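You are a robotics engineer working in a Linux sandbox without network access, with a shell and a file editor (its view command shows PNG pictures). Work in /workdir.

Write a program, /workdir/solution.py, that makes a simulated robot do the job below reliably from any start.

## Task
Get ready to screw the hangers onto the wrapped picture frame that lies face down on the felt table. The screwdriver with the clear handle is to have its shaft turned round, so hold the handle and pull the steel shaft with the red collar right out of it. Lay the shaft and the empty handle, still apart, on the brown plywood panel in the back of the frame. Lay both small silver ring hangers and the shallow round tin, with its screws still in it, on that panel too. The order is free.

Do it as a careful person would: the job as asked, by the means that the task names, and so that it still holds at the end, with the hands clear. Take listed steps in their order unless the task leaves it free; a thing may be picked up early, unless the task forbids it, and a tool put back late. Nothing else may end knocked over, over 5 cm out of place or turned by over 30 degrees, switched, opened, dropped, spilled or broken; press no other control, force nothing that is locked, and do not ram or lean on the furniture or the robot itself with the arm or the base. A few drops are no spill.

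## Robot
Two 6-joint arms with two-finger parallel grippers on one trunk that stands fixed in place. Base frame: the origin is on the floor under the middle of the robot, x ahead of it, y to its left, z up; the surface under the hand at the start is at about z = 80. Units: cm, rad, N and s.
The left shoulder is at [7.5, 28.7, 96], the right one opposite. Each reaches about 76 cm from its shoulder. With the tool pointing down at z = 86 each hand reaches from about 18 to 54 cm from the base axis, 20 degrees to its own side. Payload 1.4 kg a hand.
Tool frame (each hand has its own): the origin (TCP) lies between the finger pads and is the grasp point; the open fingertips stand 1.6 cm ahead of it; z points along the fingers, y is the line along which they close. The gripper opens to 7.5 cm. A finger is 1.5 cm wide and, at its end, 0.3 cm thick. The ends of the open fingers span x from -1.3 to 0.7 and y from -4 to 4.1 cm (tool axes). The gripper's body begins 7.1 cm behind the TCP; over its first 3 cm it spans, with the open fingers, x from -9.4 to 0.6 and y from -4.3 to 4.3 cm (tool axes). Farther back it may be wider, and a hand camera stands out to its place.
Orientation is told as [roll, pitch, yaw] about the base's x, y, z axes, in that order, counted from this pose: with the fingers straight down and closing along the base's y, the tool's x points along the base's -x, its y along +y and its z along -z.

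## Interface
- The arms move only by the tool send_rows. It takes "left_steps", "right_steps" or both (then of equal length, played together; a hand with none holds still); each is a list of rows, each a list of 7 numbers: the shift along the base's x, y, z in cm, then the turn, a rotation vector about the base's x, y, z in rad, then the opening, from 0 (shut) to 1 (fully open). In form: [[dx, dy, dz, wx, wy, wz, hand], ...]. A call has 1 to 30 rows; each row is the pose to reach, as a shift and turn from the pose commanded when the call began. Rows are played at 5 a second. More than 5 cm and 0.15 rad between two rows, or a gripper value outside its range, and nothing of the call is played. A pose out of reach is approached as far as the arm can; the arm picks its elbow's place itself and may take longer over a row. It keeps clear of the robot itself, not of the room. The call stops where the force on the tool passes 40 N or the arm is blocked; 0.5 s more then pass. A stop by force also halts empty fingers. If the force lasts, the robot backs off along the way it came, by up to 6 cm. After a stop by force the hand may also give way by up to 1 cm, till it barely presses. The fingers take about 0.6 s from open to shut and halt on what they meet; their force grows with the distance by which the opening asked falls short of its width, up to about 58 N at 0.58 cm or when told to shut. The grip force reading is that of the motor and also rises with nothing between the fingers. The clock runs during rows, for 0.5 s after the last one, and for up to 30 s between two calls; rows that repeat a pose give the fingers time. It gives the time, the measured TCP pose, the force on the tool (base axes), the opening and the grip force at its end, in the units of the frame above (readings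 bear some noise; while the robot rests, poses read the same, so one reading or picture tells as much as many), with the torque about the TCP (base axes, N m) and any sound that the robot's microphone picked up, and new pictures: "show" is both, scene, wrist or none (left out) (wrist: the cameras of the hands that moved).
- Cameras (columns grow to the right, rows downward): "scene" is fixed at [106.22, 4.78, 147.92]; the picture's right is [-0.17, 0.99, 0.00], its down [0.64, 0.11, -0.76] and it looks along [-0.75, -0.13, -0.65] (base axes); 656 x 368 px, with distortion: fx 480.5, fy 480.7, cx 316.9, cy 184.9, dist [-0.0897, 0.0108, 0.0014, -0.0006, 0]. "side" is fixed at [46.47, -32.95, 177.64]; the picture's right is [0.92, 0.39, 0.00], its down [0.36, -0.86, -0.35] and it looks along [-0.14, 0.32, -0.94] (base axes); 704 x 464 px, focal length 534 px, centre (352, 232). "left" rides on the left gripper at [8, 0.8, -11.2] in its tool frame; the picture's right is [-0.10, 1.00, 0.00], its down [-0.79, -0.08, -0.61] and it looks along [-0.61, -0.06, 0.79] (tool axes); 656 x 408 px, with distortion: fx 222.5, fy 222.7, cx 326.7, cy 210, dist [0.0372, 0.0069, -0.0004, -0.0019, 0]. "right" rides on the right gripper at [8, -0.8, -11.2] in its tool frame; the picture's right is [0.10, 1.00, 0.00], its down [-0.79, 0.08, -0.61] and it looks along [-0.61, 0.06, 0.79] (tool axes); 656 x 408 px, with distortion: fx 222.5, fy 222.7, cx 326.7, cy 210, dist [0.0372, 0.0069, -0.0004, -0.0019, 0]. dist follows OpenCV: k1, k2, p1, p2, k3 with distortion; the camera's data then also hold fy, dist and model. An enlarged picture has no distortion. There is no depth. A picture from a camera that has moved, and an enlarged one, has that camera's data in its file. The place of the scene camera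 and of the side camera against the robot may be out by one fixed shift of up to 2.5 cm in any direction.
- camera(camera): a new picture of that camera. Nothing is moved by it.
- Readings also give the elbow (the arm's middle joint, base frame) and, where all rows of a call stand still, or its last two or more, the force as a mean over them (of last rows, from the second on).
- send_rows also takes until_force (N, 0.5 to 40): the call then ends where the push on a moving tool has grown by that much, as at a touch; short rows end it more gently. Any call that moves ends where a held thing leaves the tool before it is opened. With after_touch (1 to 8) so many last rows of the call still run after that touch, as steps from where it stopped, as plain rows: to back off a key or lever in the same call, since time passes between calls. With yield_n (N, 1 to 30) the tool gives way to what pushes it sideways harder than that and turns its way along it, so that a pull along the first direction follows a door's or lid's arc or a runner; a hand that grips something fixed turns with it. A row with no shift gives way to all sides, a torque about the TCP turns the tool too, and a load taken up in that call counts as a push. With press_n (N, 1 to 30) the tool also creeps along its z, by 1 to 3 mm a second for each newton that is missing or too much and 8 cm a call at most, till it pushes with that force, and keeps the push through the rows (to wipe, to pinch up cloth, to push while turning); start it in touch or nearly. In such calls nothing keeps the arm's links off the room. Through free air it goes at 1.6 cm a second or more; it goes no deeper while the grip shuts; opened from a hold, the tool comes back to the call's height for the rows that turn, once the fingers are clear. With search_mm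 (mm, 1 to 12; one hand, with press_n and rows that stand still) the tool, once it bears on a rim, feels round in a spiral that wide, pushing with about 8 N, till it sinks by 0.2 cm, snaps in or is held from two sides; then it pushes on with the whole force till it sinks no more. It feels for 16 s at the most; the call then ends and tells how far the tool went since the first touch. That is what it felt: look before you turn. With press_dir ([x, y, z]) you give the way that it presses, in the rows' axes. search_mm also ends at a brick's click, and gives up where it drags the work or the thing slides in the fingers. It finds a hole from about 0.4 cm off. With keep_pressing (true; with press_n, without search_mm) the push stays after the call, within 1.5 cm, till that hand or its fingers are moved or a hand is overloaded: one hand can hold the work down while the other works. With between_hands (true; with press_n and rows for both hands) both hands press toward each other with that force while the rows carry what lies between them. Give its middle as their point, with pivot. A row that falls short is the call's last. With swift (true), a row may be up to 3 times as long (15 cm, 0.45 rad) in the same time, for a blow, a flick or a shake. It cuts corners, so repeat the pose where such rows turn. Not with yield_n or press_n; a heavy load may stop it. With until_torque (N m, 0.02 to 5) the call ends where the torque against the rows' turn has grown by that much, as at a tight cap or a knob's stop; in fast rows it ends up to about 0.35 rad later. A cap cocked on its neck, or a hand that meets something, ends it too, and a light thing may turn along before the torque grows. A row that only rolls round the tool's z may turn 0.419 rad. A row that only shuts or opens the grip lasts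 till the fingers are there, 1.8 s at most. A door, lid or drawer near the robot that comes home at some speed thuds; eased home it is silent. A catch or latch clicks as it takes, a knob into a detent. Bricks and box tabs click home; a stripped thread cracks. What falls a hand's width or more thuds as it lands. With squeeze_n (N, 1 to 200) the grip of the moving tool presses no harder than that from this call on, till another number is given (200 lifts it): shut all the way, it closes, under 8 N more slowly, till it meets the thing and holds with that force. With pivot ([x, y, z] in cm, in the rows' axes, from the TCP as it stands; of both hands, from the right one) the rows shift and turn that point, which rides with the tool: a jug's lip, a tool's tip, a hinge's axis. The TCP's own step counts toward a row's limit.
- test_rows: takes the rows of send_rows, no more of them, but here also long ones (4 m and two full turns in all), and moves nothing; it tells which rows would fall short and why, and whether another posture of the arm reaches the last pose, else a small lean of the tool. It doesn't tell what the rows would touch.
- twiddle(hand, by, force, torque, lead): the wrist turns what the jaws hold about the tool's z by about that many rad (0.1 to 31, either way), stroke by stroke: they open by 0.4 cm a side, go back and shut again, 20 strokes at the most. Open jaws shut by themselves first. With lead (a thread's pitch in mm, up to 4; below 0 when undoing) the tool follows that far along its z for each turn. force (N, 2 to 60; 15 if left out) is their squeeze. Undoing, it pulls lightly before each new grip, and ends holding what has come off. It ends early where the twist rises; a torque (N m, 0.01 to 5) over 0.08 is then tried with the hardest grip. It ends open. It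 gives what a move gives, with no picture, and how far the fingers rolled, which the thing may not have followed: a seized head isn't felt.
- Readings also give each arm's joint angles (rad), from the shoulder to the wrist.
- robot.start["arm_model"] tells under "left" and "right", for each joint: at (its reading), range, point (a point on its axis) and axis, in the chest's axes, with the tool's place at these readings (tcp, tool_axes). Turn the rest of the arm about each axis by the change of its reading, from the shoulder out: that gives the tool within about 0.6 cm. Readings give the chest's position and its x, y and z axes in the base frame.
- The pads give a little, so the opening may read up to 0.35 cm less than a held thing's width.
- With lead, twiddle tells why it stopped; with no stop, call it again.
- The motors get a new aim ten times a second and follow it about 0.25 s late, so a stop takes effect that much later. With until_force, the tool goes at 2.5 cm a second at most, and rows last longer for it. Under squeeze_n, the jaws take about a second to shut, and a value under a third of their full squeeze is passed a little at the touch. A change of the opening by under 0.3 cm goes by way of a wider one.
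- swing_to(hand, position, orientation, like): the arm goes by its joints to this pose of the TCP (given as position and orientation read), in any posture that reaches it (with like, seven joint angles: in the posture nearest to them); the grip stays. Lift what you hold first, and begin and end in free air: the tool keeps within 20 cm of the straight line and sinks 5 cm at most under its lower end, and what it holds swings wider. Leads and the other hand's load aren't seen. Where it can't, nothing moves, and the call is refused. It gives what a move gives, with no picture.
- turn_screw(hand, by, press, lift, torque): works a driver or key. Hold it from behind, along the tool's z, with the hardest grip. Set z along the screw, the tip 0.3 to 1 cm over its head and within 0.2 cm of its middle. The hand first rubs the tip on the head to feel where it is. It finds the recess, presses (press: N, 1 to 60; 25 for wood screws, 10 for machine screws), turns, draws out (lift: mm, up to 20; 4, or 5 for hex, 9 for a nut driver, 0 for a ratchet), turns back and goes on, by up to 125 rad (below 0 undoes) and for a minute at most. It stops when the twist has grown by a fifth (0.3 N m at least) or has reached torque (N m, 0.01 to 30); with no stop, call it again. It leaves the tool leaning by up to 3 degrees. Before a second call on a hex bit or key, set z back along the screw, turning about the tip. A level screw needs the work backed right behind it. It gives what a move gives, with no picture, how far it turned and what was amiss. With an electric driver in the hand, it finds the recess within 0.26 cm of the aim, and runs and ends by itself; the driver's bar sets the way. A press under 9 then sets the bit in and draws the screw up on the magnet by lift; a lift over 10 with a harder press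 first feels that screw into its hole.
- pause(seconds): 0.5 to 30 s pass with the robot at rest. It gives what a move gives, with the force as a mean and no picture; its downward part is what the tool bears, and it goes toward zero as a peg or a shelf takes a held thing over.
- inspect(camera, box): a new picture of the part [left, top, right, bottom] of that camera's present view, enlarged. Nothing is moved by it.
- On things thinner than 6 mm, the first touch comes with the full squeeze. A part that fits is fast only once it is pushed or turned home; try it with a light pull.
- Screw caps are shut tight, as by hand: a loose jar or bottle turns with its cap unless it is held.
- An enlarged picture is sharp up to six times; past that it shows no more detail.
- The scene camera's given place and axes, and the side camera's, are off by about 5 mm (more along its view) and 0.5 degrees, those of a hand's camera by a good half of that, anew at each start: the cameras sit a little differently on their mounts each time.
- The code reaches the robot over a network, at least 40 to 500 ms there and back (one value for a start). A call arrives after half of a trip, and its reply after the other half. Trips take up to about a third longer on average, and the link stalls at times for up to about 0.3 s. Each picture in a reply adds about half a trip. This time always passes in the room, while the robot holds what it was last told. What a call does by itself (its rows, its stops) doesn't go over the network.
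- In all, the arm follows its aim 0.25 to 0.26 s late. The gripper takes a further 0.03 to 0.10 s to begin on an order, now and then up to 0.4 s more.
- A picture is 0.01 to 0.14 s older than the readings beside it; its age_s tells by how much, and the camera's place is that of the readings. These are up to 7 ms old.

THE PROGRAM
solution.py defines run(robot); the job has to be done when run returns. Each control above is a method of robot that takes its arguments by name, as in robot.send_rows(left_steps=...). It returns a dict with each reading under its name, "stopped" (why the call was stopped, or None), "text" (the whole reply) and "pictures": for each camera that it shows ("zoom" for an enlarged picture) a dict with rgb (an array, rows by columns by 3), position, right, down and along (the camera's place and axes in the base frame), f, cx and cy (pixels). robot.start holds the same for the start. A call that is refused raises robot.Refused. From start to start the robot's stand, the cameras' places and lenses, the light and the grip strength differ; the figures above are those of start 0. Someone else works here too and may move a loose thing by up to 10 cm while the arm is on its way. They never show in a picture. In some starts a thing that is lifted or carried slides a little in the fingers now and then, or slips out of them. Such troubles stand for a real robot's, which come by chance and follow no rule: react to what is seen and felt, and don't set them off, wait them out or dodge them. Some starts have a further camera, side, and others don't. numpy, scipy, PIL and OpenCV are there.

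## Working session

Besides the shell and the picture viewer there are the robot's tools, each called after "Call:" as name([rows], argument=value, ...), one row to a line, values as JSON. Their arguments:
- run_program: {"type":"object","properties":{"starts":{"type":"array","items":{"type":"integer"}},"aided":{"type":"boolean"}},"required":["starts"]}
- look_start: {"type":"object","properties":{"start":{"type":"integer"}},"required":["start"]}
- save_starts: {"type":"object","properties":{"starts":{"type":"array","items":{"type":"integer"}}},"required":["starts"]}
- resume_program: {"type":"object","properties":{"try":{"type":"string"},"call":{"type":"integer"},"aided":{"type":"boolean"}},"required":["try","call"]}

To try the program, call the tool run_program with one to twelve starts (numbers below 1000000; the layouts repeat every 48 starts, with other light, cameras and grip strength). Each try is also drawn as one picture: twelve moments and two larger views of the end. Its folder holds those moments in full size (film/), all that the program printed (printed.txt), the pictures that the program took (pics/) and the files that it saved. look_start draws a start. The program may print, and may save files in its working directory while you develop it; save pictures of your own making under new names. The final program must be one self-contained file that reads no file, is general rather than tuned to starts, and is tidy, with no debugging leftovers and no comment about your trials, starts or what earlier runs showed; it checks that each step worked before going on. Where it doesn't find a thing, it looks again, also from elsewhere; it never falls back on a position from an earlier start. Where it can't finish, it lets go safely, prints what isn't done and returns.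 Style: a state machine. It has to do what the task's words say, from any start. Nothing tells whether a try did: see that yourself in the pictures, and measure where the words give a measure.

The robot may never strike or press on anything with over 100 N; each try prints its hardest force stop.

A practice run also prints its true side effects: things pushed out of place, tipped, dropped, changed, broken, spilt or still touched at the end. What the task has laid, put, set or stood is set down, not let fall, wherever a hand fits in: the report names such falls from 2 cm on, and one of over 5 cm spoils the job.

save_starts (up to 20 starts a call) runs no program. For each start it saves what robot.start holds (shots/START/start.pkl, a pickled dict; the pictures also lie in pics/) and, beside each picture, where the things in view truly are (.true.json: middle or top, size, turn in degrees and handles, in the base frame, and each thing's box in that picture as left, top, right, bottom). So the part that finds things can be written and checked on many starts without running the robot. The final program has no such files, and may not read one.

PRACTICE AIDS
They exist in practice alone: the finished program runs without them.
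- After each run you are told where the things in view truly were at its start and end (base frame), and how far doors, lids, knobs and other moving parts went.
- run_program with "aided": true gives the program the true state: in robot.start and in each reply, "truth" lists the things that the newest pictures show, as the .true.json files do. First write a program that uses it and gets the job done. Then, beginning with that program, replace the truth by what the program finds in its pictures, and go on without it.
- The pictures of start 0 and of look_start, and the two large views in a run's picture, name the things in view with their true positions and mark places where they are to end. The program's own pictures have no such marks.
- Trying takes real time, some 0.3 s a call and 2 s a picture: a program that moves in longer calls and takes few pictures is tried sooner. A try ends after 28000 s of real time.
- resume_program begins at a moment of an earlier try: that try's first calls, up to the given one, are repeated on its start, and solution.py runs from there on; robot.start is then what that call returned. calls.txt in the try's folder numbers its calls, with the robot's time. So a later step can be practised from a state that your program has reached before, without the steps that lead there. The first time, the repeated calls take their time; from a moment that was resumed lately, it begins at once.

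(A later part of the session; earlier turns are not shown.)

Call:
run_program(starts=[16,17,18,19,39,40])

```text
start 16: the program ran to its end; ended at 75 s after 37 calls; force stops 0; side effects: screwdriver is still touched; picture: runs/018_start16/film.png
truly, at the start (base frame, cm): screwdriver middle [57.9, -11.4, 81.2], turned 3.0 degrees; frame back top [50.0, 22.5, 82.1], turned -90.0 degrees; picture hanger middle [51.9, -6.0, 80.7], turned 0.0 degrees; picture hanger middle [44.9, -8.0, 80.7], turned 0.0 degrees; screw tin middle [48.0, -22.0, 80.7], turned -90.0 degrees; wrapped picture frame middle [50.0, 22.5, 81.3], turned -90.0 degrees; cardboard strip middle [54.9, -41.5, 80.1], turned -90.0 degrees; hanging cord middle [52.2, -61.7, 80.2]; stapler base middle [61.7, -41.4, 80.2], turned to 0.1 degrees (shut 170.0, open 0.0); screwdriver shaft middle [57.8, -5.9, 81.1], turned 3.0 degrees
truly, at the end (base frame, cm): screwdriver middle [57.5, -11.5, 82.5], turned 4.0 degrees; frame back top [50.0, 22.5, 82.1], turned -90.0 degrees; picture hanger middle [51.9, -6.0, 80.7], turned 0.0 degrees; picture hanger middle [44.9, -8.0, 80.7], turned 0.0 degrees; screw tin middle [48.0, -22.0, 80.7], turned -90.0 degrees; screwdriver shaft middle [57.4, -6.0, 82.4], turned 4.0 degrees; wood screw middle [48.5, -20.8, 80.6], turned 102.0 degrees; wood screw middle [47.4, -20.5, 80.6], turned -50.0 degrees; wood screw middle [49.2, -23.8, 80.6], turned -179.0 degrees; wood screw middle [46.8, -22.6, 80.6], turned 25.0 degrees; stapler handle middle [66.0, -30.9, 82.2], turned to -0.0 degrees (shut 0.0, open 8.0); stapler middle [65.3, -32.6, 80.5], turned 68.0 degrees; cardboard strip middle [72.0, -34.3, 80.1], turned -90.0 degrees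; cardboard strip middle [54.9, -41.5, 80.1], turned -90.0 degrees; stapler base middle [61.7, -41.4, 80.2], turned to 0.1 degrees (shut 170.0, open 0.0); rag middle [85.9, -34.6, 82.5], its own corners [[83.9, -30.4, 80.3], [95.0, -27.7, 80.3], [92.4, -43.8, 84.2], [80.9, -37.1, 80.0]], 42% lying open
truly, parts that move: stapler base turns from 170 (shut) to 0 (open) degrees: 0.1 at the start, 0.1 to 0.1 on the way, 0.1 at the end; stapler handle turns from 0 (shut) to 8 (open) degrees: -0 at the start, -0 to -0 on the way, -0 at the end
EXC 
    r=('HOOK' in globals() and HOOK(s,n,k)) or getattr(s._r,n)(**k); d=dict(r); d['args']=k; d['call']=n; s.log.append((s.tag,d))
                               ~~~~^^^^^^^
  File "solution.py", line 1462, in HOOK
    if rows is None or id(th) in s.had or th.kind.name not in KINDS or len(rows)<8: return
                       ^^^^^^^^^^^^^^^
TypeError: argument of type 'function' is not iterable

start 17: the program ran to its end; ended at 70 s after 36 calls; force stops 0; side effects: screwdriver is still touched; picture: runs/018_start17/film.png
truly, at the start (base frame, cm): screwdriver middle [57.9, -16.4, 81.2], turned 3.0 degrees; frame back top [50.0, 17.5, 82.1], turned -90.0 degrees; picture hanger middle [51.9, -11.0, 80.7], turned 0.0 degrees; picture hanger middle [44.9, -13.0, 80.7], turned 0.0 degrees; screw tin middle [48.0, -27.0, 80.7], turned -90.0 degrees; wrapped picture frame middle [50.0, 17.5, 81.3], turned -90.0 degrees; wood screw middle [46.8, -27.6, 80.6], turned 25.0 degrees; cardboard strip middle [54.9, -46.5, 80.1], turned -90.0 degrees; hanging cord middle [52.2, -66.7, 80.2]; stapler base middle [61.7, -46.5, 80.2], turned to 0.1 degrees (shut 170.0, open 0.0); screwdriver shaft middle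 [57.8, -11.0, 81.1], turned 3.0 degrees
truly, at the end (base frame, cm): screwdriver middle [57.9, -16.4, 83.9], turned 2.0 degrees; frame back top [50.0, 17.5, 82.1], turned -90.0 degrees; picture hanger middle [51.9, -11.0, 80.7], turned 0.0 degrees; picture hanger middle [44.9, -13.0, 80.7], turned 0.0 degrees; screw tin middle [48.0, -27.0, 80.7], turned -90.0 degrees; screwdriver shaft middle [57.9, -10.9, 83.8], turned 2.0 degrees; wood screw middle [48.5, -25.8, 80.6], turned 102.0 degrees; wood screw middle [47.4, -25.5, 80.6], turned -50.0 degrees; wood screw middle [49.2, -28.8, 80.6], turned -179.0 degrees; wood screw middle [46.8, -27.6, 80.6], turned 25.0 degrees; stapler handle middle [66.0, -35.9, 82.2], turned to -0.0 degrees (shut 0.0, open 8.0); stapler middle [65.3, -37.6, 80.5], turned 68.0 degrees; cardboard strip middle [72.0, -39.3, 80.1], turned -90.0 degrees; cardboard strip middle [54.9, -46.5, 80.1], turned -90.0 degrees; stapler base middle [61.7, -46.5, 80.2], turned to 0.1 degrees (shut 170.0, open 0.0); rag middle [85.9, -39.6, 82.5], its own corners [[83.9, -35.5, 80.3], [95.0, -32.8, 80.3], [92.4, -48.8, 84.2], [80.9, -42.1, 80.0]], 42% lying open
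truly, parts that move: stapler base turns from 170 (shut) to 0 (open) degrees: 0.1 at the start, 0.1 to 0.1 on the way, 0.1 at the end; stapler handle turns from 0 (shut) to 8 (open) degrees: -0 at the start, -0 to -0 on the way, -0 at the end
EXC 
    r=('HOOK' in globals() and HOOK(s,n,k)) or getattr(s._r,n)(**k); d=dict(r); d['args']=k; d['call']=n; s.log.append((s.tag,d))
                               ~~~~^^^^^^^
  File "solution.py", line 1462, in HOOK
    if rows is None or id(th) in s.had or th.kind.name not in KINDS or len(rows)<8: return
                       ^^^^^^^^^^^^^^^
TypeError: argument of type 'function' is not iterable

start 18: the program ran to its end; ended at 75 s after 35 calls; force stops 0; side effects: screwdriver is still touched; picture: runs/018_start18/film.png
truly, at the start (base frame, cm): screwdriver middle [57.9, -11.4, 81.2], turned 3.0 degrees; frame back top [50.0, 22.5, 82.1], turned -90.0 degrees; picture hanger middle [51.9, -6.0, 80.7], turned 0.0 degrees; picture hanger middle [44.9, -8.0, 80.7], turned 0.0 degrees; screw tin middle [48.0, -22.0, 80.7], turned -90.0 degrees; wrapped picture frame middle [50.0, 22.5, 81.3], turned -90.0 degrees; cardboard strip middle [54.9, -41.5, 80.1], turned -90.0 degrees; hanging cord middle [52.2, -61.7, 80.2]; stapler base middle [61.7, -41.5, 80.2], turned to 0.1 degrees (shut 170.0, open 0.0); screwdriver shaft middle [57.8, -6.0, 81.1], turned 3.0 degrees
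truly, at the end (base frame, cm): screwdriver middle [57.6, -11.5, 82.4], turned 2.0 degrees; frame back top [50.0, 22.5, 82.1], turned -90.0 degrees; picture hanger middle [51.9, -6.0, 80.7], turned 0.0 degrees; picture hanger middle [44.9, -8.0, 80.7], turned 0.0 degrees; screw tin middle [48.0, -22.0, 80.7], turned -90.0 degrees; screwdriver shaft middle [57.5, -6.0, 82.3], turned 2.0 degrees; wood screw middle [48.5, -20.8, 80.6], turned 102.0 degrees; wood screw middle [47.4, -20.5, 80.6], turned -50.0 degrees; wood screw middle [49.2, -23.8, 80.6], turned -179.0 degrees; wood screw middle [46.8, -22.6, 80.6], turned 25.0 degrees; stapler handle middle [66.0, -30.9, 82.2], turned to -0.0 degrees (shut 0.0, open 8.0); stapler middle [65.3, -32.6, 80.5], turned 68.0 degrees; cardboard strip middle [72.0, -34.3, 80.1], turned -90.0 degrees; cardboard strip middle [54.9, -41.5, 80.1], turned -90.0 degrees; stapler base middle [61.7, -41.5, 80.2], turned to 0.1 degrees (shut 170.0, open 0.0); rag middle [85.9, -34.6, 82.5], its own corners [[83.9, -30.5, 80.3], [95.0, -27.8, 80.3], [92.4, -43.8, 84.2], [80.9, -37.1, 80.0]], 42% lying open
truly, parts that move: stapler base turns from 170 (shut) to 0 (open) degrees: 0.1 at the start, 0.1 to 0.1 on the way, 0.1 at the end; stapler handle turns from 0 (shut) to 8 (open) degrees: -0 at the start, -0 to -0 on the way, -0 at the end
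EXC 
    r=('HOOK' in globals() and HOOK(s,n,k)) or getattr(s._r,n)(**k); d=dict(r); d['args']=k; d['call']=n; s.log.append((s.tag,d))
                               ~~~~^^^^^^^
  File "solution.py", line 1462, in HOOK
    if rows is None or id(th) in s.had or th.kind.name not in KINDS or len(rows)<8: return
                       ^^^^^^^^^^^^^^^
TypeError: argument of type 'function' is not iterable

start 19: the program ran to its end; ended at 72 s after 37 calls; force stops 0; side effects: screwdriver is still touched; picture: runs/018_start19/film.png
truly, at the start (base frame, cm): screwdriver middle [57.9, -16.4, 81.2], turned 3.0 degrees; frame back top [50.0, 17.5, 82.1], turned -90.0 degrees; picture hanger middle [51.9, -11.0, 80.7], turned 0.0 degrees; picture hanger middle [44.9, -13.0, 80.7], turned 0.0 degrees; screw tin middle [48.0, -27.0, 80.7], turned -90.0 degrees; wood screw middle [46.8, -27.6, 80.6], turned 25.0 degrees; wrapped picture frame middle [50.0, 17.5, 81.3], turned -90.0 degrees; screwdriver shaft middle [57.8, -11.0, 81.1], turned 3.0 degrees; cardboard strip middle [54.9, -46.5, 80.1], turned -90.0 degrees
truly, at the end (base frame, cm): screwdriver middle [57.7, -16.4, 82.3], turned 5.0 degrees; frame back top [50.0, 17.5, 82.1], turned -90.0 degrees; picture hanger middle [51.9, -11.0, 80.7], turned 0.0 degrees; picture hanger middle [44.9, -13.0, 80.7], turned 0.0 degrees; screw tin middle [48.0, -27.0, 80.7], turned -90.0 degrees; screwdriver shaft middle [57.5, -11.0, 82.2], turned 5.0 degrees; wood screw middle [48.5, -25.8, 80.6], turned 102.0 degrees; wood screw middle [47.4, -25.5, 80.6], turned -50.0 degrees; wood screw middle [49.2, -28.8, 80.6], turned -179.0 degrees; wood screw middle [46.8, -27.6, 80.6], turned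 25.0 degrees; stapler handle middle [66.0, -35.9, 82.2], turned to -0.0 degrees (shut 0.0, open 8.0); stapler middle [65.3, -37.6, 80.5], turned 68.0 degrees; cardboard strip middle [72.0, -39.3, 80.1], turned -90.0 degrees; cardboard strip middle [54.9, -46.5, 80.1], turned -90.0 degrees; stapler base middle [61.7, -46.5, 80.2], turned to 0.1 degrees (shut 170.0, open 0.0); rag middle [85.9, -39.6, 82.5], its own corners [[83.9, -35.5, 80.3], [95.0, -32.8, 80.3], [92.4, -48.8, 84.2], [80.9, -42.1, 80.0]], 42% lying open
truly, parts that move: stapler base turns from 170 (shut) to 0 (open) degrees: 0.1 at the start, 0.1 to 0.1 on the way, 0.1 at the end; stapler handle turns from 0 (shut) to 8 (open) degrees: -0 at the start, -0 to -0 on the way, -0 at the end
EXC 
    r=('HOOK' in globals() and HOOK(s,n,k)) or getattr(s._r,n)(**k); d=dict(r); d['args']=k; d['call']=n; s.log.append((s.tag,d))
                               ~~~~^^^^^^^
  File "solution.py", line 1462, in HOOK
    if rows is None or id(th) in s.had or th.kind.name not in KINDS or len(rows)<8: return
                       ^^^^^^^^^^^^^^^
TypeError: argument of type 'function' is not iterable

start 39: the program ran to its end; ended at 74 s after 35 calls; force stops 0; side effects: screwdriver is still touched; picture: runs/018_start39/film.png
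truly, at the start (base frame, cm): screwdriver middle [57.9, -16.4, 81.2], turned 3.0 degrees; frame back top [50.0, 17.5, 82.1], turned -90.0 degrees; picture hanger middle [51.9, -11.0, 80.7], turned 0.0 degrees; picture hanger middle [44.9, -13.0, 80.7], turned 0.0 degrees; screw tin middle [48.0, -27.0, 80.7], turned -90.0 degrees; wrapped picture frame middle [50.0, 17.5, 81.3], turned -90.0 degrees; cardboard strip middle [54.9, -46.5, 80.1], turned -90.0 degrees; hanging cord middle [52.2, -66.7, 80.2]; stapler base middle [61.7, -46.5, 80.2], turned to 0.1 degrees (shut 170.0, open 0.0); screwdriver shaft middle [57.8, -11.0, 81.1], turned 3.0 degrees
truly, at the end (base frame, cm): screwdriver middle [57.5, -16.5, 82.2], turned 3.0 degrees; frame back top [50.0, 17.5, 82.1], turned -90.0 degrees; picture hanger middle [51.9, -11.0, 80.7], turned 0.0 degrees; picture hanger middle [44.9, -13.0, 80.7], turned 0.0 degrees; screw tin middle [48.0, -27.0, 80.7], turned -90.0 degrees; screwdriver shaft middle [57.5, -11.0, 82.1], turned 3.0 degrees; wood screw middle [48.5, -25.8, 80.6], turned 102.0 degrees; wood screw middle [47.4, -25.5, 80.6], turned -50.0 degrees; wood screw middle [49.2, -28.8, 80.6], turned -179.0 degrees; wood screw middle [46.8, -27.6, 80.6], turned 25.0 degrees; stapler handle middle [66.0, -35.9, 82.2], turned to -0.0 degrees (shut 0.0, open 8.0); stapler middle [65.3, -37.6, 80.5], turned 68.0 degrees; cardboard strip middle [72.0, -39.3, 80.1], turned -90.0 degrees; cardboard strip middle [54.9, -46.5, 80.1], turned -90.0 degrees; stapler base middle [61.7, -46.5, 80.2], turned to 0.1 degrees (shut 170.0, open 0.0); rag middle [85.9, -39.6, 82.5], its own corners [[83.9, -35.5, 80.3], [95.0, -32.8, 80.3], [92.4, -48.8, 84.2], [80.9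, -42.1, 80.0]], 42% lying open
truly, parts that move: stapler base turns from 170 (shut) to 0 (open) degrees: 0.1 at the start, 0.1 to 0.1 on the way, 0.1 at the end; stapler handle turns from 0 (shut) to 8 (open) degrees: -0 at the start, -0 to -0 on the way, -0 at the end
EXC 
    r=('HOOK' in globals() and HOOK(s,n,k)) or getattr(s._r,n)(**k); d=dict(r); d['args']=k; d['call']=n; s.log.append((s.tag,d))
                               ~~~~^^^^^^^
  File "solution.py", line 1462, in HOOK
    if rows is None or id(th) in s.had or th.kind.name not in KINDS or len(rows)<8: return
                       ^^^^^^^^^^^^^^^
TypeError: argument of type 'function' is not iterable

start 40: the program ran to its end; ended at 77 s after 37 calls; force stops 0; side effects: screwdriver is still touched; picture: runs/018_start40/film.png
truly, at the start (base frame, cm): screwdriver middle [57.9, -16.4, 81.2], turned 3.0 degrees; frame back top [50.0, 17.5, 82.1], turned -90.0 degrees; picture hanger middle [51.9, -11.0, 80.7], turned 0.0 degrees; picture hanger middle [44.9, -13.0, 80.7], turned 0.0 degrees; screw tin middle [48.0, -27.0, 80.7], turned -90.0 degrees; wrapped picture frame middle [50.0, 17.5, 81.3], turned -90.0 degrees; wood screw middle [47.4, -25.5, 80.6], turned -50.0 degrees; wood screw middle [46.8, -27.6, 80.6], turned 25.0 degrees; wood screw middle [49.2, -28.8, 80.6], turned -179.0 degrees; screwdriver shaft middle [57.8, -11.0, 81.1], turned 3.0 degrees; cardboard strip middle [54.9, -46.5, 80.1], turned -90.0 degrees
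truly, at the end (base frame, cm): screwdriver middle [57.5, -16.4, 82.3], turned 3.0 degrees; frame back top [50.0, 17.5, 82.1], turned -90.0 degrees; picture hanger middle [51.9, -11.0, 80.7], turned 0.0 degrees; picture hanger middle [44.9, -13.0, 80.7], turned 0.0 degrees; screw tin middle [48.0, -27.0, 80.7], turned -90.0 degrees; screwdriver shaft middle [57.4, -10.9, 82.3], turned 3.0 degrees; wood screw middle [48.5, -25.8, 80.6], turned 102.0 degrees; wood screw middle [47.4, -25.5, 80.6], turned -50.0 degrees; wood screw middle [49.2, -28.8, 80.6], turned -179.0 degrees; wood screw middle [46.8, -27.6, 80.6], turned 25.0 degrees; stapler handle middle [66.0, -35.9, 82.2], turned to -0.0 degrees (shut 0.0, open 8.0); stapler middle [65.3, -37.6, 80.5], turned 68.0 degrees; cardboard strip middle [72.0, -39.3, 80.1], turned -90.0 degrees; cardboard strip middle [54.9, -46.5, 80.1], turned -90.0 degrees; stapler base middle [61.7, -46.5, 80.2], turned to 0.1 degrees (shut 170.0, open 0.0); rag middle [85.9, -39.6, 82.5], its own corners [[83.9, -35.5, 80.3], [95.0, -32.8, 80.3], [92.4, -48.8, 84.2], [80.9, -42.1, 80.0]], 42% lying open
truly, parts that move: stapler handle turns from 0 (shut) to 8 (open) degrees: -0 at the start, -0 to -0 on the way, -0 at the end; stapler base turns from 170 (shut) to 0 (open) degrees: 0.1 at the start, 0.1 to 0.1 on the way, 0.1 at the end
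EXC 
    r=('HOOK' in globals() and HOOK(s,n,k)) or getattr(s._r,n)(**k); d=dict(r); d['args']=k; d['call']=n; s.log.append((s.tag,d))
                               ~~~~^^^^^^^
  File "solution.py", line 1462, in HOOK
    if rows is None or id(th) in s.had or th.kind.name not in KINDS or len(rows)<8: return
                       ^^^^^^^^^^^^^^^
TypeError: argument of type 'function' is not iterable
```

```bash
cd /workdir && cat dev/drop.py && cat build.sh && wc -l src/*.py
```

```text
# dev only: lets loads fall at random points of their first carry
def HOOK(s,n,k):
    if n!='send_rows' or s.tag not in ('carry','present') or 'squeeze_n' in k: return
    if not hasattr(s,'rng'): s.rng=np.random.default_rng(int(s.job.views[0].rgb.sum())%100000); s.had=set()
    j=s.job; th=j.thing; key=j.arm.hand+'_steps'; rows=k.get(key)
    if rows is None or id(th) in s.had or th.kind.name not in KINDS or len(rows)<8: return
    if s.rng.random()>.7: return
    s.had.add(id(th)); cut=int(s.rng.integers(3,len(rows)-1))
    s._r.send_rows(**{key:rows[:cut]})
    s._r.send_rows(**{key:[[0]*6+[min(1,(j.arm.width+1.2)/7.5)]]*3})
    r=dict(s._r.send_rows(**{key:[[0]*6+[0]]*3})); r['stopped']='dev drop'; r['text']+=' left the tool'
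    s.odd.append('@%.0f,%.0f,%.0f'%tuple(r[j.arm.hand+'_position']))
    return r
KINDS=('hanger','screwdriver','handle','shaft')
#!/bin/sh
cd /workdir
if [ "$1" = final ]; then cat src/*.py > solution.py; else cat src/*.py dev/wrap.py $* > solution.py; fi
python -c "import solution"
  132 src/a_geom.py
  260 src/b_view.py
  204 src/c_shapes.py
  142 src/d_arm.py
  265 src/e_scene.py
  391 src/f_job.py
 1394 total
```

```bash
cd /workdir && cat src/f_job.py
```

```text
# ---------------------------------------------------------------- the job

REST = {"left": ((22, 30, 102), (0, 15)), "right": ((24, -36, 101), (0, 15))}
SURVEY = {      # places and attitudes from which the hand cameras overlook the table
    "left": [((42, 4, 92), (0, 15, -40)), ((42, -4, 93), (-75, 20, 15)), ((40, 2, 95), (-50, 15)),
             ((40, 16, 98), (0, 5))],
    "right": [((33, -32, 97), (-15, 5)), ((44, -28, 95), (40, 10)), ((52, -18, 93), (90, 15, -15)),
              ((46, -14, 94), (0, 10)), ((38, -12, 94), (-10, 15, 35)), ((36, -12, 98), (20, 5)),
              ((37, 2, 95), (50, 15))]}
SPARE_SPOT = (9.0, -2.0)    # a part of the panel that is in nothing's way
LEG = 9                     # poses of a route after which a load is checked
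MOST_TRIES, MOST_STATES = 10, 400


class Job:
    """The state machine: every state is a method that returns the next state, or None at the end."""

    def __init__(self, robot):
        self.link = Link(robot)
        chest = np.array(robot.start["chest position"])
        self.calibration = Calibration({hand: Kinematics(robot.start["arm_model"][hand], chest) for hand in HANDS})
        self.arms = self.left, self.right = [Arm(self.link, hand, self.calibration) for hand in HANDS]
        self.views = [arm.view_of(robot.start["pictures"][arm.hand]) for arm in self.arms]
        self.surveys = 0
        self.scene = None
        self.arm = self.thing = None    # the working arm and what it works on
        self.hold = self.berth = None   # the planned pinch, against the thing, and the pose for laying it
        self.collar = None              # the shaft's pose in the held screwdriver
        self.loosened = False           # whether the shaft has left its catch

    def run(self):
        state = self.survey
        try:
            for _ in range(MOST_STATES):
                state = state()
                if state is None:
                    break
        except self.link.robot.Refused as refusal:
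            print("The robot refused a call:", refusal)
        self.finish()

    # ---- movements that several states use

    def travel(self, arm, goal):
        """Takes an empty hand to a pose, over all that lies on the table."""
        arm.bias = np.zeros(6)
        arm.move(*self.scene.route(arm, goal) if self.scene else [goal])

    def rest(self, arm):
        place, angles = REST[arm.hand]
        if not arm.load and np.linalg.norm(arm.pose()[0] - place) > 3:
            self.travel(arm, (np.array(place, float), attitude(*angles)))

    def use(self, arm):
        """Makes this the working arm and gets the other one out of its way."""
        self.arm = arm
        self.rest(self.left if arm is self.right else self.right)

    def by_nearness(self, point):
        return sorted(self.arms, key=lambda arm: spacing(point, arm.kinematics.base))

    def turn_of(self, thing):
        """Missing things come first, then the screwdriver, then what the left arm can least help with."""
        distance = spacing(thing.middle(), self.left.kinematics.base) if thing.seen else 0.0
        return thing.seen, thing.kind is not DRIVER_KIND, -distance

    def overlook(self, point, height, swing=0.0):
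        """Pictures of the surroundings of a point: one, from as near as an arm can get, or none."""
        arm = self.by_nearness(point)[0]
        natural = bearing(point - arm.kinematics.base)
        above = np.r_[point[:2], self.scene.ground(point) + height]
        for back in range(3, 30, 3):
            for lean in (5, 15, 25, 32):
                pose = above - back * heading(natural), attitude(natural + swing, lean)
                if arm.reaches(pose):
                    self.use(arm)
                    self.travel(arm, pose)
                    return [arm.look()]
        return []

    def sight(self):
        """Whether the working hand sees its thing, half hidden by the fingers, where it is thought to lie."""
        return self.scene.track(self.thing, [self.arm.look()], leeway=0.27)

    def holding(self, stop):
        """Whether the working hand still has its load after a move; notes how the load now sits."""
        arm, kind = self.arm, self.thing.kind
        if stop:
            arm.grip(0, kind.squeeze, 3)
        if arm.has_load() and kind.play:
            arm.load.examine(arm.look(learn=False), arm.pose())
        return arm.has_load()

    def haul(self, goal, go_on, arrive):
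        """One leg of the loaded hand's way to a goal; returns the state that follows."""
        self.arm.bias = np.zeros(6)
        route = self.scene.route(self.arm, goal)
        if not self.holding(self.arm.move(*route[:LEG], speed=1.5)):
            return self.lost
        return go_on if spacing(self.arm.pose()[0], goal[0]) > 2.5 or len(route) > LEG else arrive

    # ---- states: getting to know the table

    def survey(self):
        """Pictures from both hands; the felt in them shows where the hands really are."""
        if self.surveys == 3:
            return None
        shift = self.surveys * np.array([-1.5, -2.0, 1.0])
        self.surveys += 1
        for arm in self.arms:
            self.use(arm)
            for place, angles in SURVEY[arm.hand]:
                arm.move((place + shift, attitude(*angles)))
                self.views.append(arm.look(learn=False))
        tied = self.calibration.build(self.views)
        return self.find_panel if all(tied.count(hand) >= 3 for hand in HANDS) else self.survey

    def find_panel(self):
        seeds = level_grid((30, -10), (66, 40), 2, TABLE + PANEL_RISE).reshape(-1, 3)
        matches = search(PLYWOOD, self.views, seeds, np.arange(-40, 41, 8.0), 15, (1, 0.5, 0.25, 0.12), 2, 0.35)
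        if not matches or matches[0][1] < 0.45:
            return self.survey
        self.scene = Scene(matches[0][0])
        return self.find_things

    def find_things(self):
        """First places for all things, and the fingertips' true seats, seen against the panel."""
        scene, views = self.scene, [view for view in self.views if view.hand == "right"]
        for thing in scene.things:
            scene.find(thing, views, scene.low, scene.at(FRAME[0], 2 - FRAME[1])[:2])
        for arm in self.arms:
            arm.tip = self.calibration.fingertip(arm.hand)
        self.travel(self.right, (scene.at(-10, -7, 7), attitude(50, 25)))
        self.right.measure_fingertips()
        return self.choose

    def choose(self):
        """What is held is laid down first; then comes the next thing that is not on the panel."""
        for arm in self.arms:
            if arm.load:
                self.use(arm)
                self.thing = arm.load.thing
                return self.carry
        waiting = [thing for thing in self.scene.things if thing.tries < MOST_TRIES and not self.scene.done(thing)]
        if not waiting:
            return self.review
        self.thing = min(waiting, key=self.turn_of)
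        self.thing.tries += 1
        return self.plan if self.thing.seen else self.seek

    def seek(self):
        """Looks for a missing thing: around its last place first, then over the whole table."""
        scene, thing = self.scene, self.thing
        stops = [scene.at(x, y) for y in (-52, -38, -24, -10, 5) for x in (-10, 6)]
        if thing.pose:
            last = thing.middle()
            around = [last + 7 * heading(angle) for angle in (180, 270, 0, 90)]
            stops = [last, *around] + sorted(stops, key=lambda stop: spacing(stop, last))
        for stop in stops:
            middle = np.clip(stop[:2], scene.low + 8, scene.high - 8)
            views = self.overlook(np.r_[middle, TABLE], 11.0, 25.0 * (thing.tries % 3 - 1))
            if scene.find(thing, views, middle - 14, middle + 14):
                return self.choose
        thing.tries += 3
        return self.choose

    # ---- states: moving one thing

    def plan(self):
        """Picks the arm and the pinch from which the thing can also be laid on the panel."""
        scene, thing = self.scene, self.thing
        arms = [self.right] if thing.kind is DRIVER_KIND else self.by_nearness(thing.middle())
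        holds = [(arm, pose) for arm in arms for pose in islice(scene.holds(thing, arm), 12)]
        for room, (arm, pose) in product((ROOMY, TIGHT), holds):
            self.berth = scene.berth(arm, Load(thing, relative(pose, thing.pose)), room)
            if self.berth or thing.kind is DRIVER_KIND:
                self.use(arm)
                self.hold = relative(thing.pose, pose)
                return self.approach
        if holds and any(map(scene.done, scene.others(thing))):
            return self.make_room
        thing.seen = False
        return self.choose

    def make_room(self):
        """No free place is in reach: what lies nearest to the thing's best spot is laid farther off."""
        spot = self.scene.at(*self.thing.spot)
        self.thing = min(filter(self.scene.done, self.scene.others(self.thing)), key=lambda other: other.gap(spot))
        self.thing.spot = SPARE_SPOT
        return self.plan

    def approach(self):
        """Hovers over the thing and checks that it lies as the plan has it."""
        thing = self.thing
        planned, rest = thing.pose, thing.rest
        self.arm.opening = thing.kind.opening
        self.travel(self.arm, raised(compose(planned, self.hold), 4.0))
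        agrees = self.sight() and thing.rest == rest and spacing(planned[0], thing.pose[0]) < 1.0
        return self.grasp if agrees else self.choose

    def grasp(self):
        """Goes down around the thing, checks it once more between the fingers and shuts them."""
        arm, thing, kind = self.arm, self.thing, self.thing.kind
        goal = compose(thing.pose, self.hold)
        ahead = 0.3 if kind.rise else 1.0
        arm.settle(raised(goal, kind.top + 0.8), 0.28, heed=(ahead, 1, 0.35))
        if arm.move(goal, speed=0.7) or not self.sight():
            return self.back_off
        if arm.settle(compose(thing.pose, self.hold), 0.25, heed=(ahead, 1, 1)) > 0.7:
            return self.back_off
        seat = relative(arm.pose(), thing.pose)
        if not kind.fits(arm.grip(0, kind.squeeze, 3)):
            return self.back_off
        if arm.width < kind.steady and thing.tries < MOST_TRIES - 2:
            return self.regrip
        arm.load, thing.pose, thing.seen = Load(thing, seat, self.berth), None, False
        return self.lift

    def regrip(self):
        """A narrow pinch tips the tin, and it may jerk: it is let go and taken further round its rim."""
        arm, thing = self.arm, self.thing
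        thing.pose = thing.pose[0], turn(np.radians(15) * UP) @ thing.pose[1]
        arm.grip(thing.kind.opening, steps=3)
        arm.withdraw(5.0)
        self.sight()
        return self.choose

    def back_off(self):
        """Opens and draws back; the thing is then looked for anew."""
        self.arm.grip(self.thing.kind.opening, steps=3)
        self.arm.withdraw(5.0)
        self.thing.seen = False
        return self.choose

    def lift(self):
        if not self.holding(self.arm.move(raised(self.arm.pose(), 2.0), speed=0.7)):
            return self.lost
        return self.present if self.thing.kind is DRIVER_KIND else self.carry

    def lost(self):
        """The load is gone: it is to be sought below where the hand is."""
        arm, thing = self.arm, self.thing
        thing.pose, arm.load = self.scene.laid(thing, compose(arm.pose(), arm.load.seat)), None
        return self.back_off

    def carry(self):
        load = self.arm.load
        load.berth = self.scene.berth(self.arm, load) or load.berth
        return self.haul(raised(load.berth, 1.2), self.carry, self.set_down) if load.berth else self.put_aside

    def put_aside(self):
        """The load is to be laid down right where it is."""
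        pose = self.arm.pose()
        self.arm.load.berth = raised(pose, -self.scene.headroom(pose, body_of(self.arm), 0.0))
        return self.set_down

    def set_down(self):
        """Lowers the load till it bears, opens slowly and looks at the result."""
        arm, thing, berth = self.arm, self.thing, self.arm.load.berth
        arm.settle(raised(berth, 1.2), 0.4, heed=(1, 1, 0.35))
        arm.move(raised(berth, -0.25), speed=0.4)
        if arm.pose()[0][2] > berth[0][2] + 0.3:
            arm.sink(0.5)
        thing.pose, arm.load = self.scene.laid(thing, compose(arm.pose(), arm.load.seat)), None
        arm.grip(arm.width + 0.7, steps=3)
        arm.grip(min(arm.width + 1.0, thing.kind.opening), steps=2)
        arm.withdraw(5.0)
        self.sight()
        return self.choose

    # ---- states: taking the screwdriver apart

    def present(self):
        """The right hand holds the screwdriver low over the panel, rolled to make room for the left."""
        load = self.right.load
        axes = attitude(8, 0, 45) @ DOWN @ load.level()
        return self.haul((self.scene.at(-4.3, -4.2, 3.9) - axes @ load.seat[0], axes), self.present, self.eye_collar)

    def steel_hold(self, short=0.0):
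        """The left hand's pose on the steel in front of the collar, or that far short of it."""
        place, axis = self.collar[0], self.collar[1][:, 0]
        axes = turn(np.cross(heading(bearing(axis)), axis)) @ attitude(bearing(axis), 15, -45)
        inward = unit(axes[:, 2] - axis * (axes[:, 2] @ axis))
        return place + 2.6 * axis + (1.2 - short) * inward, axes

    def eye_collar(self):
        """The left hand looks at the collar from two sides, wherever along the axis it now sits."""
        left, right = self.left, self.right
        self.thing.tries += 1
        self.collar = place, axes = compose(right.pose(), right.load.seat)
        left.opening = FULL_OPENING
        self.travel(left, (self.scene.at(-4, 3, 11), attitude(0, 15)))
        left.measure_fingertips()
        views = [left.look(learn=False)]
        left.opening = 3.2
        left.move(self.steel_hold(9.0), self.steel_hold(5.0))
        views.append(left.look(learn=False))
        freedoms = [np.r_[way, 0, 0, 0] for way in axes.T] + [np.r_[0, 0, 0, way / 12] for way in axes.T[1:]]
        steps = 0.5, 0.4, 0.3, 0.2, 0.2, 0.1, 0.1, 0.05
        collar, score = max((refine(COLLAR, views, (place + out * axes[:, 0], axes), freedoms, steps)
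                             for out in np.arange(-1.5, 7, 1.5)), key=lambda fit: fit[1])
        if right.has_load() and score > 0.55 and self.thing.tries < MOST_TRIES:
            self.collar = collar
            return self.pinch_steel
        if self.loosened and score <= 0.55:
            return self.part
        self.use(right)
        return self.put_aside if right.has_load() else self.lost

    def pinch_steel(self):
        left = self.left
        left.move(self.steel_hold(3.0), speed=1.0)
        left.move(self.steel_hold(), speed=0.8)
        left.settle(self.steel_hold(), 0.3)
        seat = relative(left.pose(), self.collar)
        if not 0.25 < left.grip(0, steps=3) < 0.9:
            return self.release_steel
        left.load = Load(Thing(SHAFT_KIND), seat)
        return self.pull

    def release_steel(self):
        self.left.load = None
        self.left.grip(3.2, steps=3)
        self.left.withdraw(5.0)
        return self.eye_collar

    def pull(self):
        """The hands part along the shaft till they are farther apart than it sticks in the handle."""
        left, right, axis = self.left, self.right, self.collar[1][:, 0]
        start = (left.reading[0] - right.reading[0]) @ axis
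        steps = np.outer([0.8, 1.6, 2.4], np.r_[axis, 0, 0, 0, 0])
        for _ in range(8):
            if self.link.send(left_steps=steps.tolist(), right_steps=(-0.25 * steps).tolist()):
                left.grip(0, steps=3)
            self.loosened |= "pop" in self.link.readings["text"]
            if not (left.has_load() and right.has_load()):
                break
            if (left.reading[0] - right.reading[0]) @ axis - start > MOUTH - INNER_BLADE + 3:
                return self.part
        if right.has_load() or not left.has_load():
            return self.release_steel
        return self.part if self.loosened else self.hand_over

    def hand_over(self):
        """The handle has slipped off with the shaft still fast in it: the left hand lays both down."""
        self.right.load, self.left.load.thing = None, self.thing
        self.right.grip(DRIVER_KIND.opening)
        self.right.withdraw(5.0)
        self.use(self.left)
        return self.put_aside

    def part(self):
        """From here on there are two things; one that its hand has lost lies somewhere below."""
        self.scene.things[:1] = parts = Thing(SHAFT_KIND), Thing(HANDLE_KIND)
        for arm, thing in zip(self.arms, parts):
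            if arm.has_load():
                arm.load = Load(thing, arm.load.seat)
            else:
                thing.pose, arm.load = self.scene.laid(thing, self.collar), None
                arm.withdraw(4.0)
        return self.choose

    # ---- states: the end

    def review(self):
        """A last look at every thing on the panel; one that is not there any more is taken up again."""
        scene = self.scene
        laid = list(filter(scene.done, scene.things))
        for thing in laid:
            scene.track(thing, self.overlook(thing.middle(), 9.0), leeway=0.15)
        return None if all(map(scene.done, laid)) else self.choose

    def finish(self):
        """Lays down whatever is still held, takes the hands away and tells how things stand."""
        for arm in self.arms:
            if arm.load:
                self.arm, self.thing = arm, arm.load.thing
                self.put_aside()
                self.set_down()
            self.rest(arm)
        if self.scene is None:
            print("Not done: the frame was not found, and nothing was moved.")
            return
        undone = [thing.kind.name for thing in self.scene.things if not self.scene.done(thing)]
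        print("Not done: " + ", ".join(undone) if undone else "Done.")


def run(robot):
    Job(robot).run()
```

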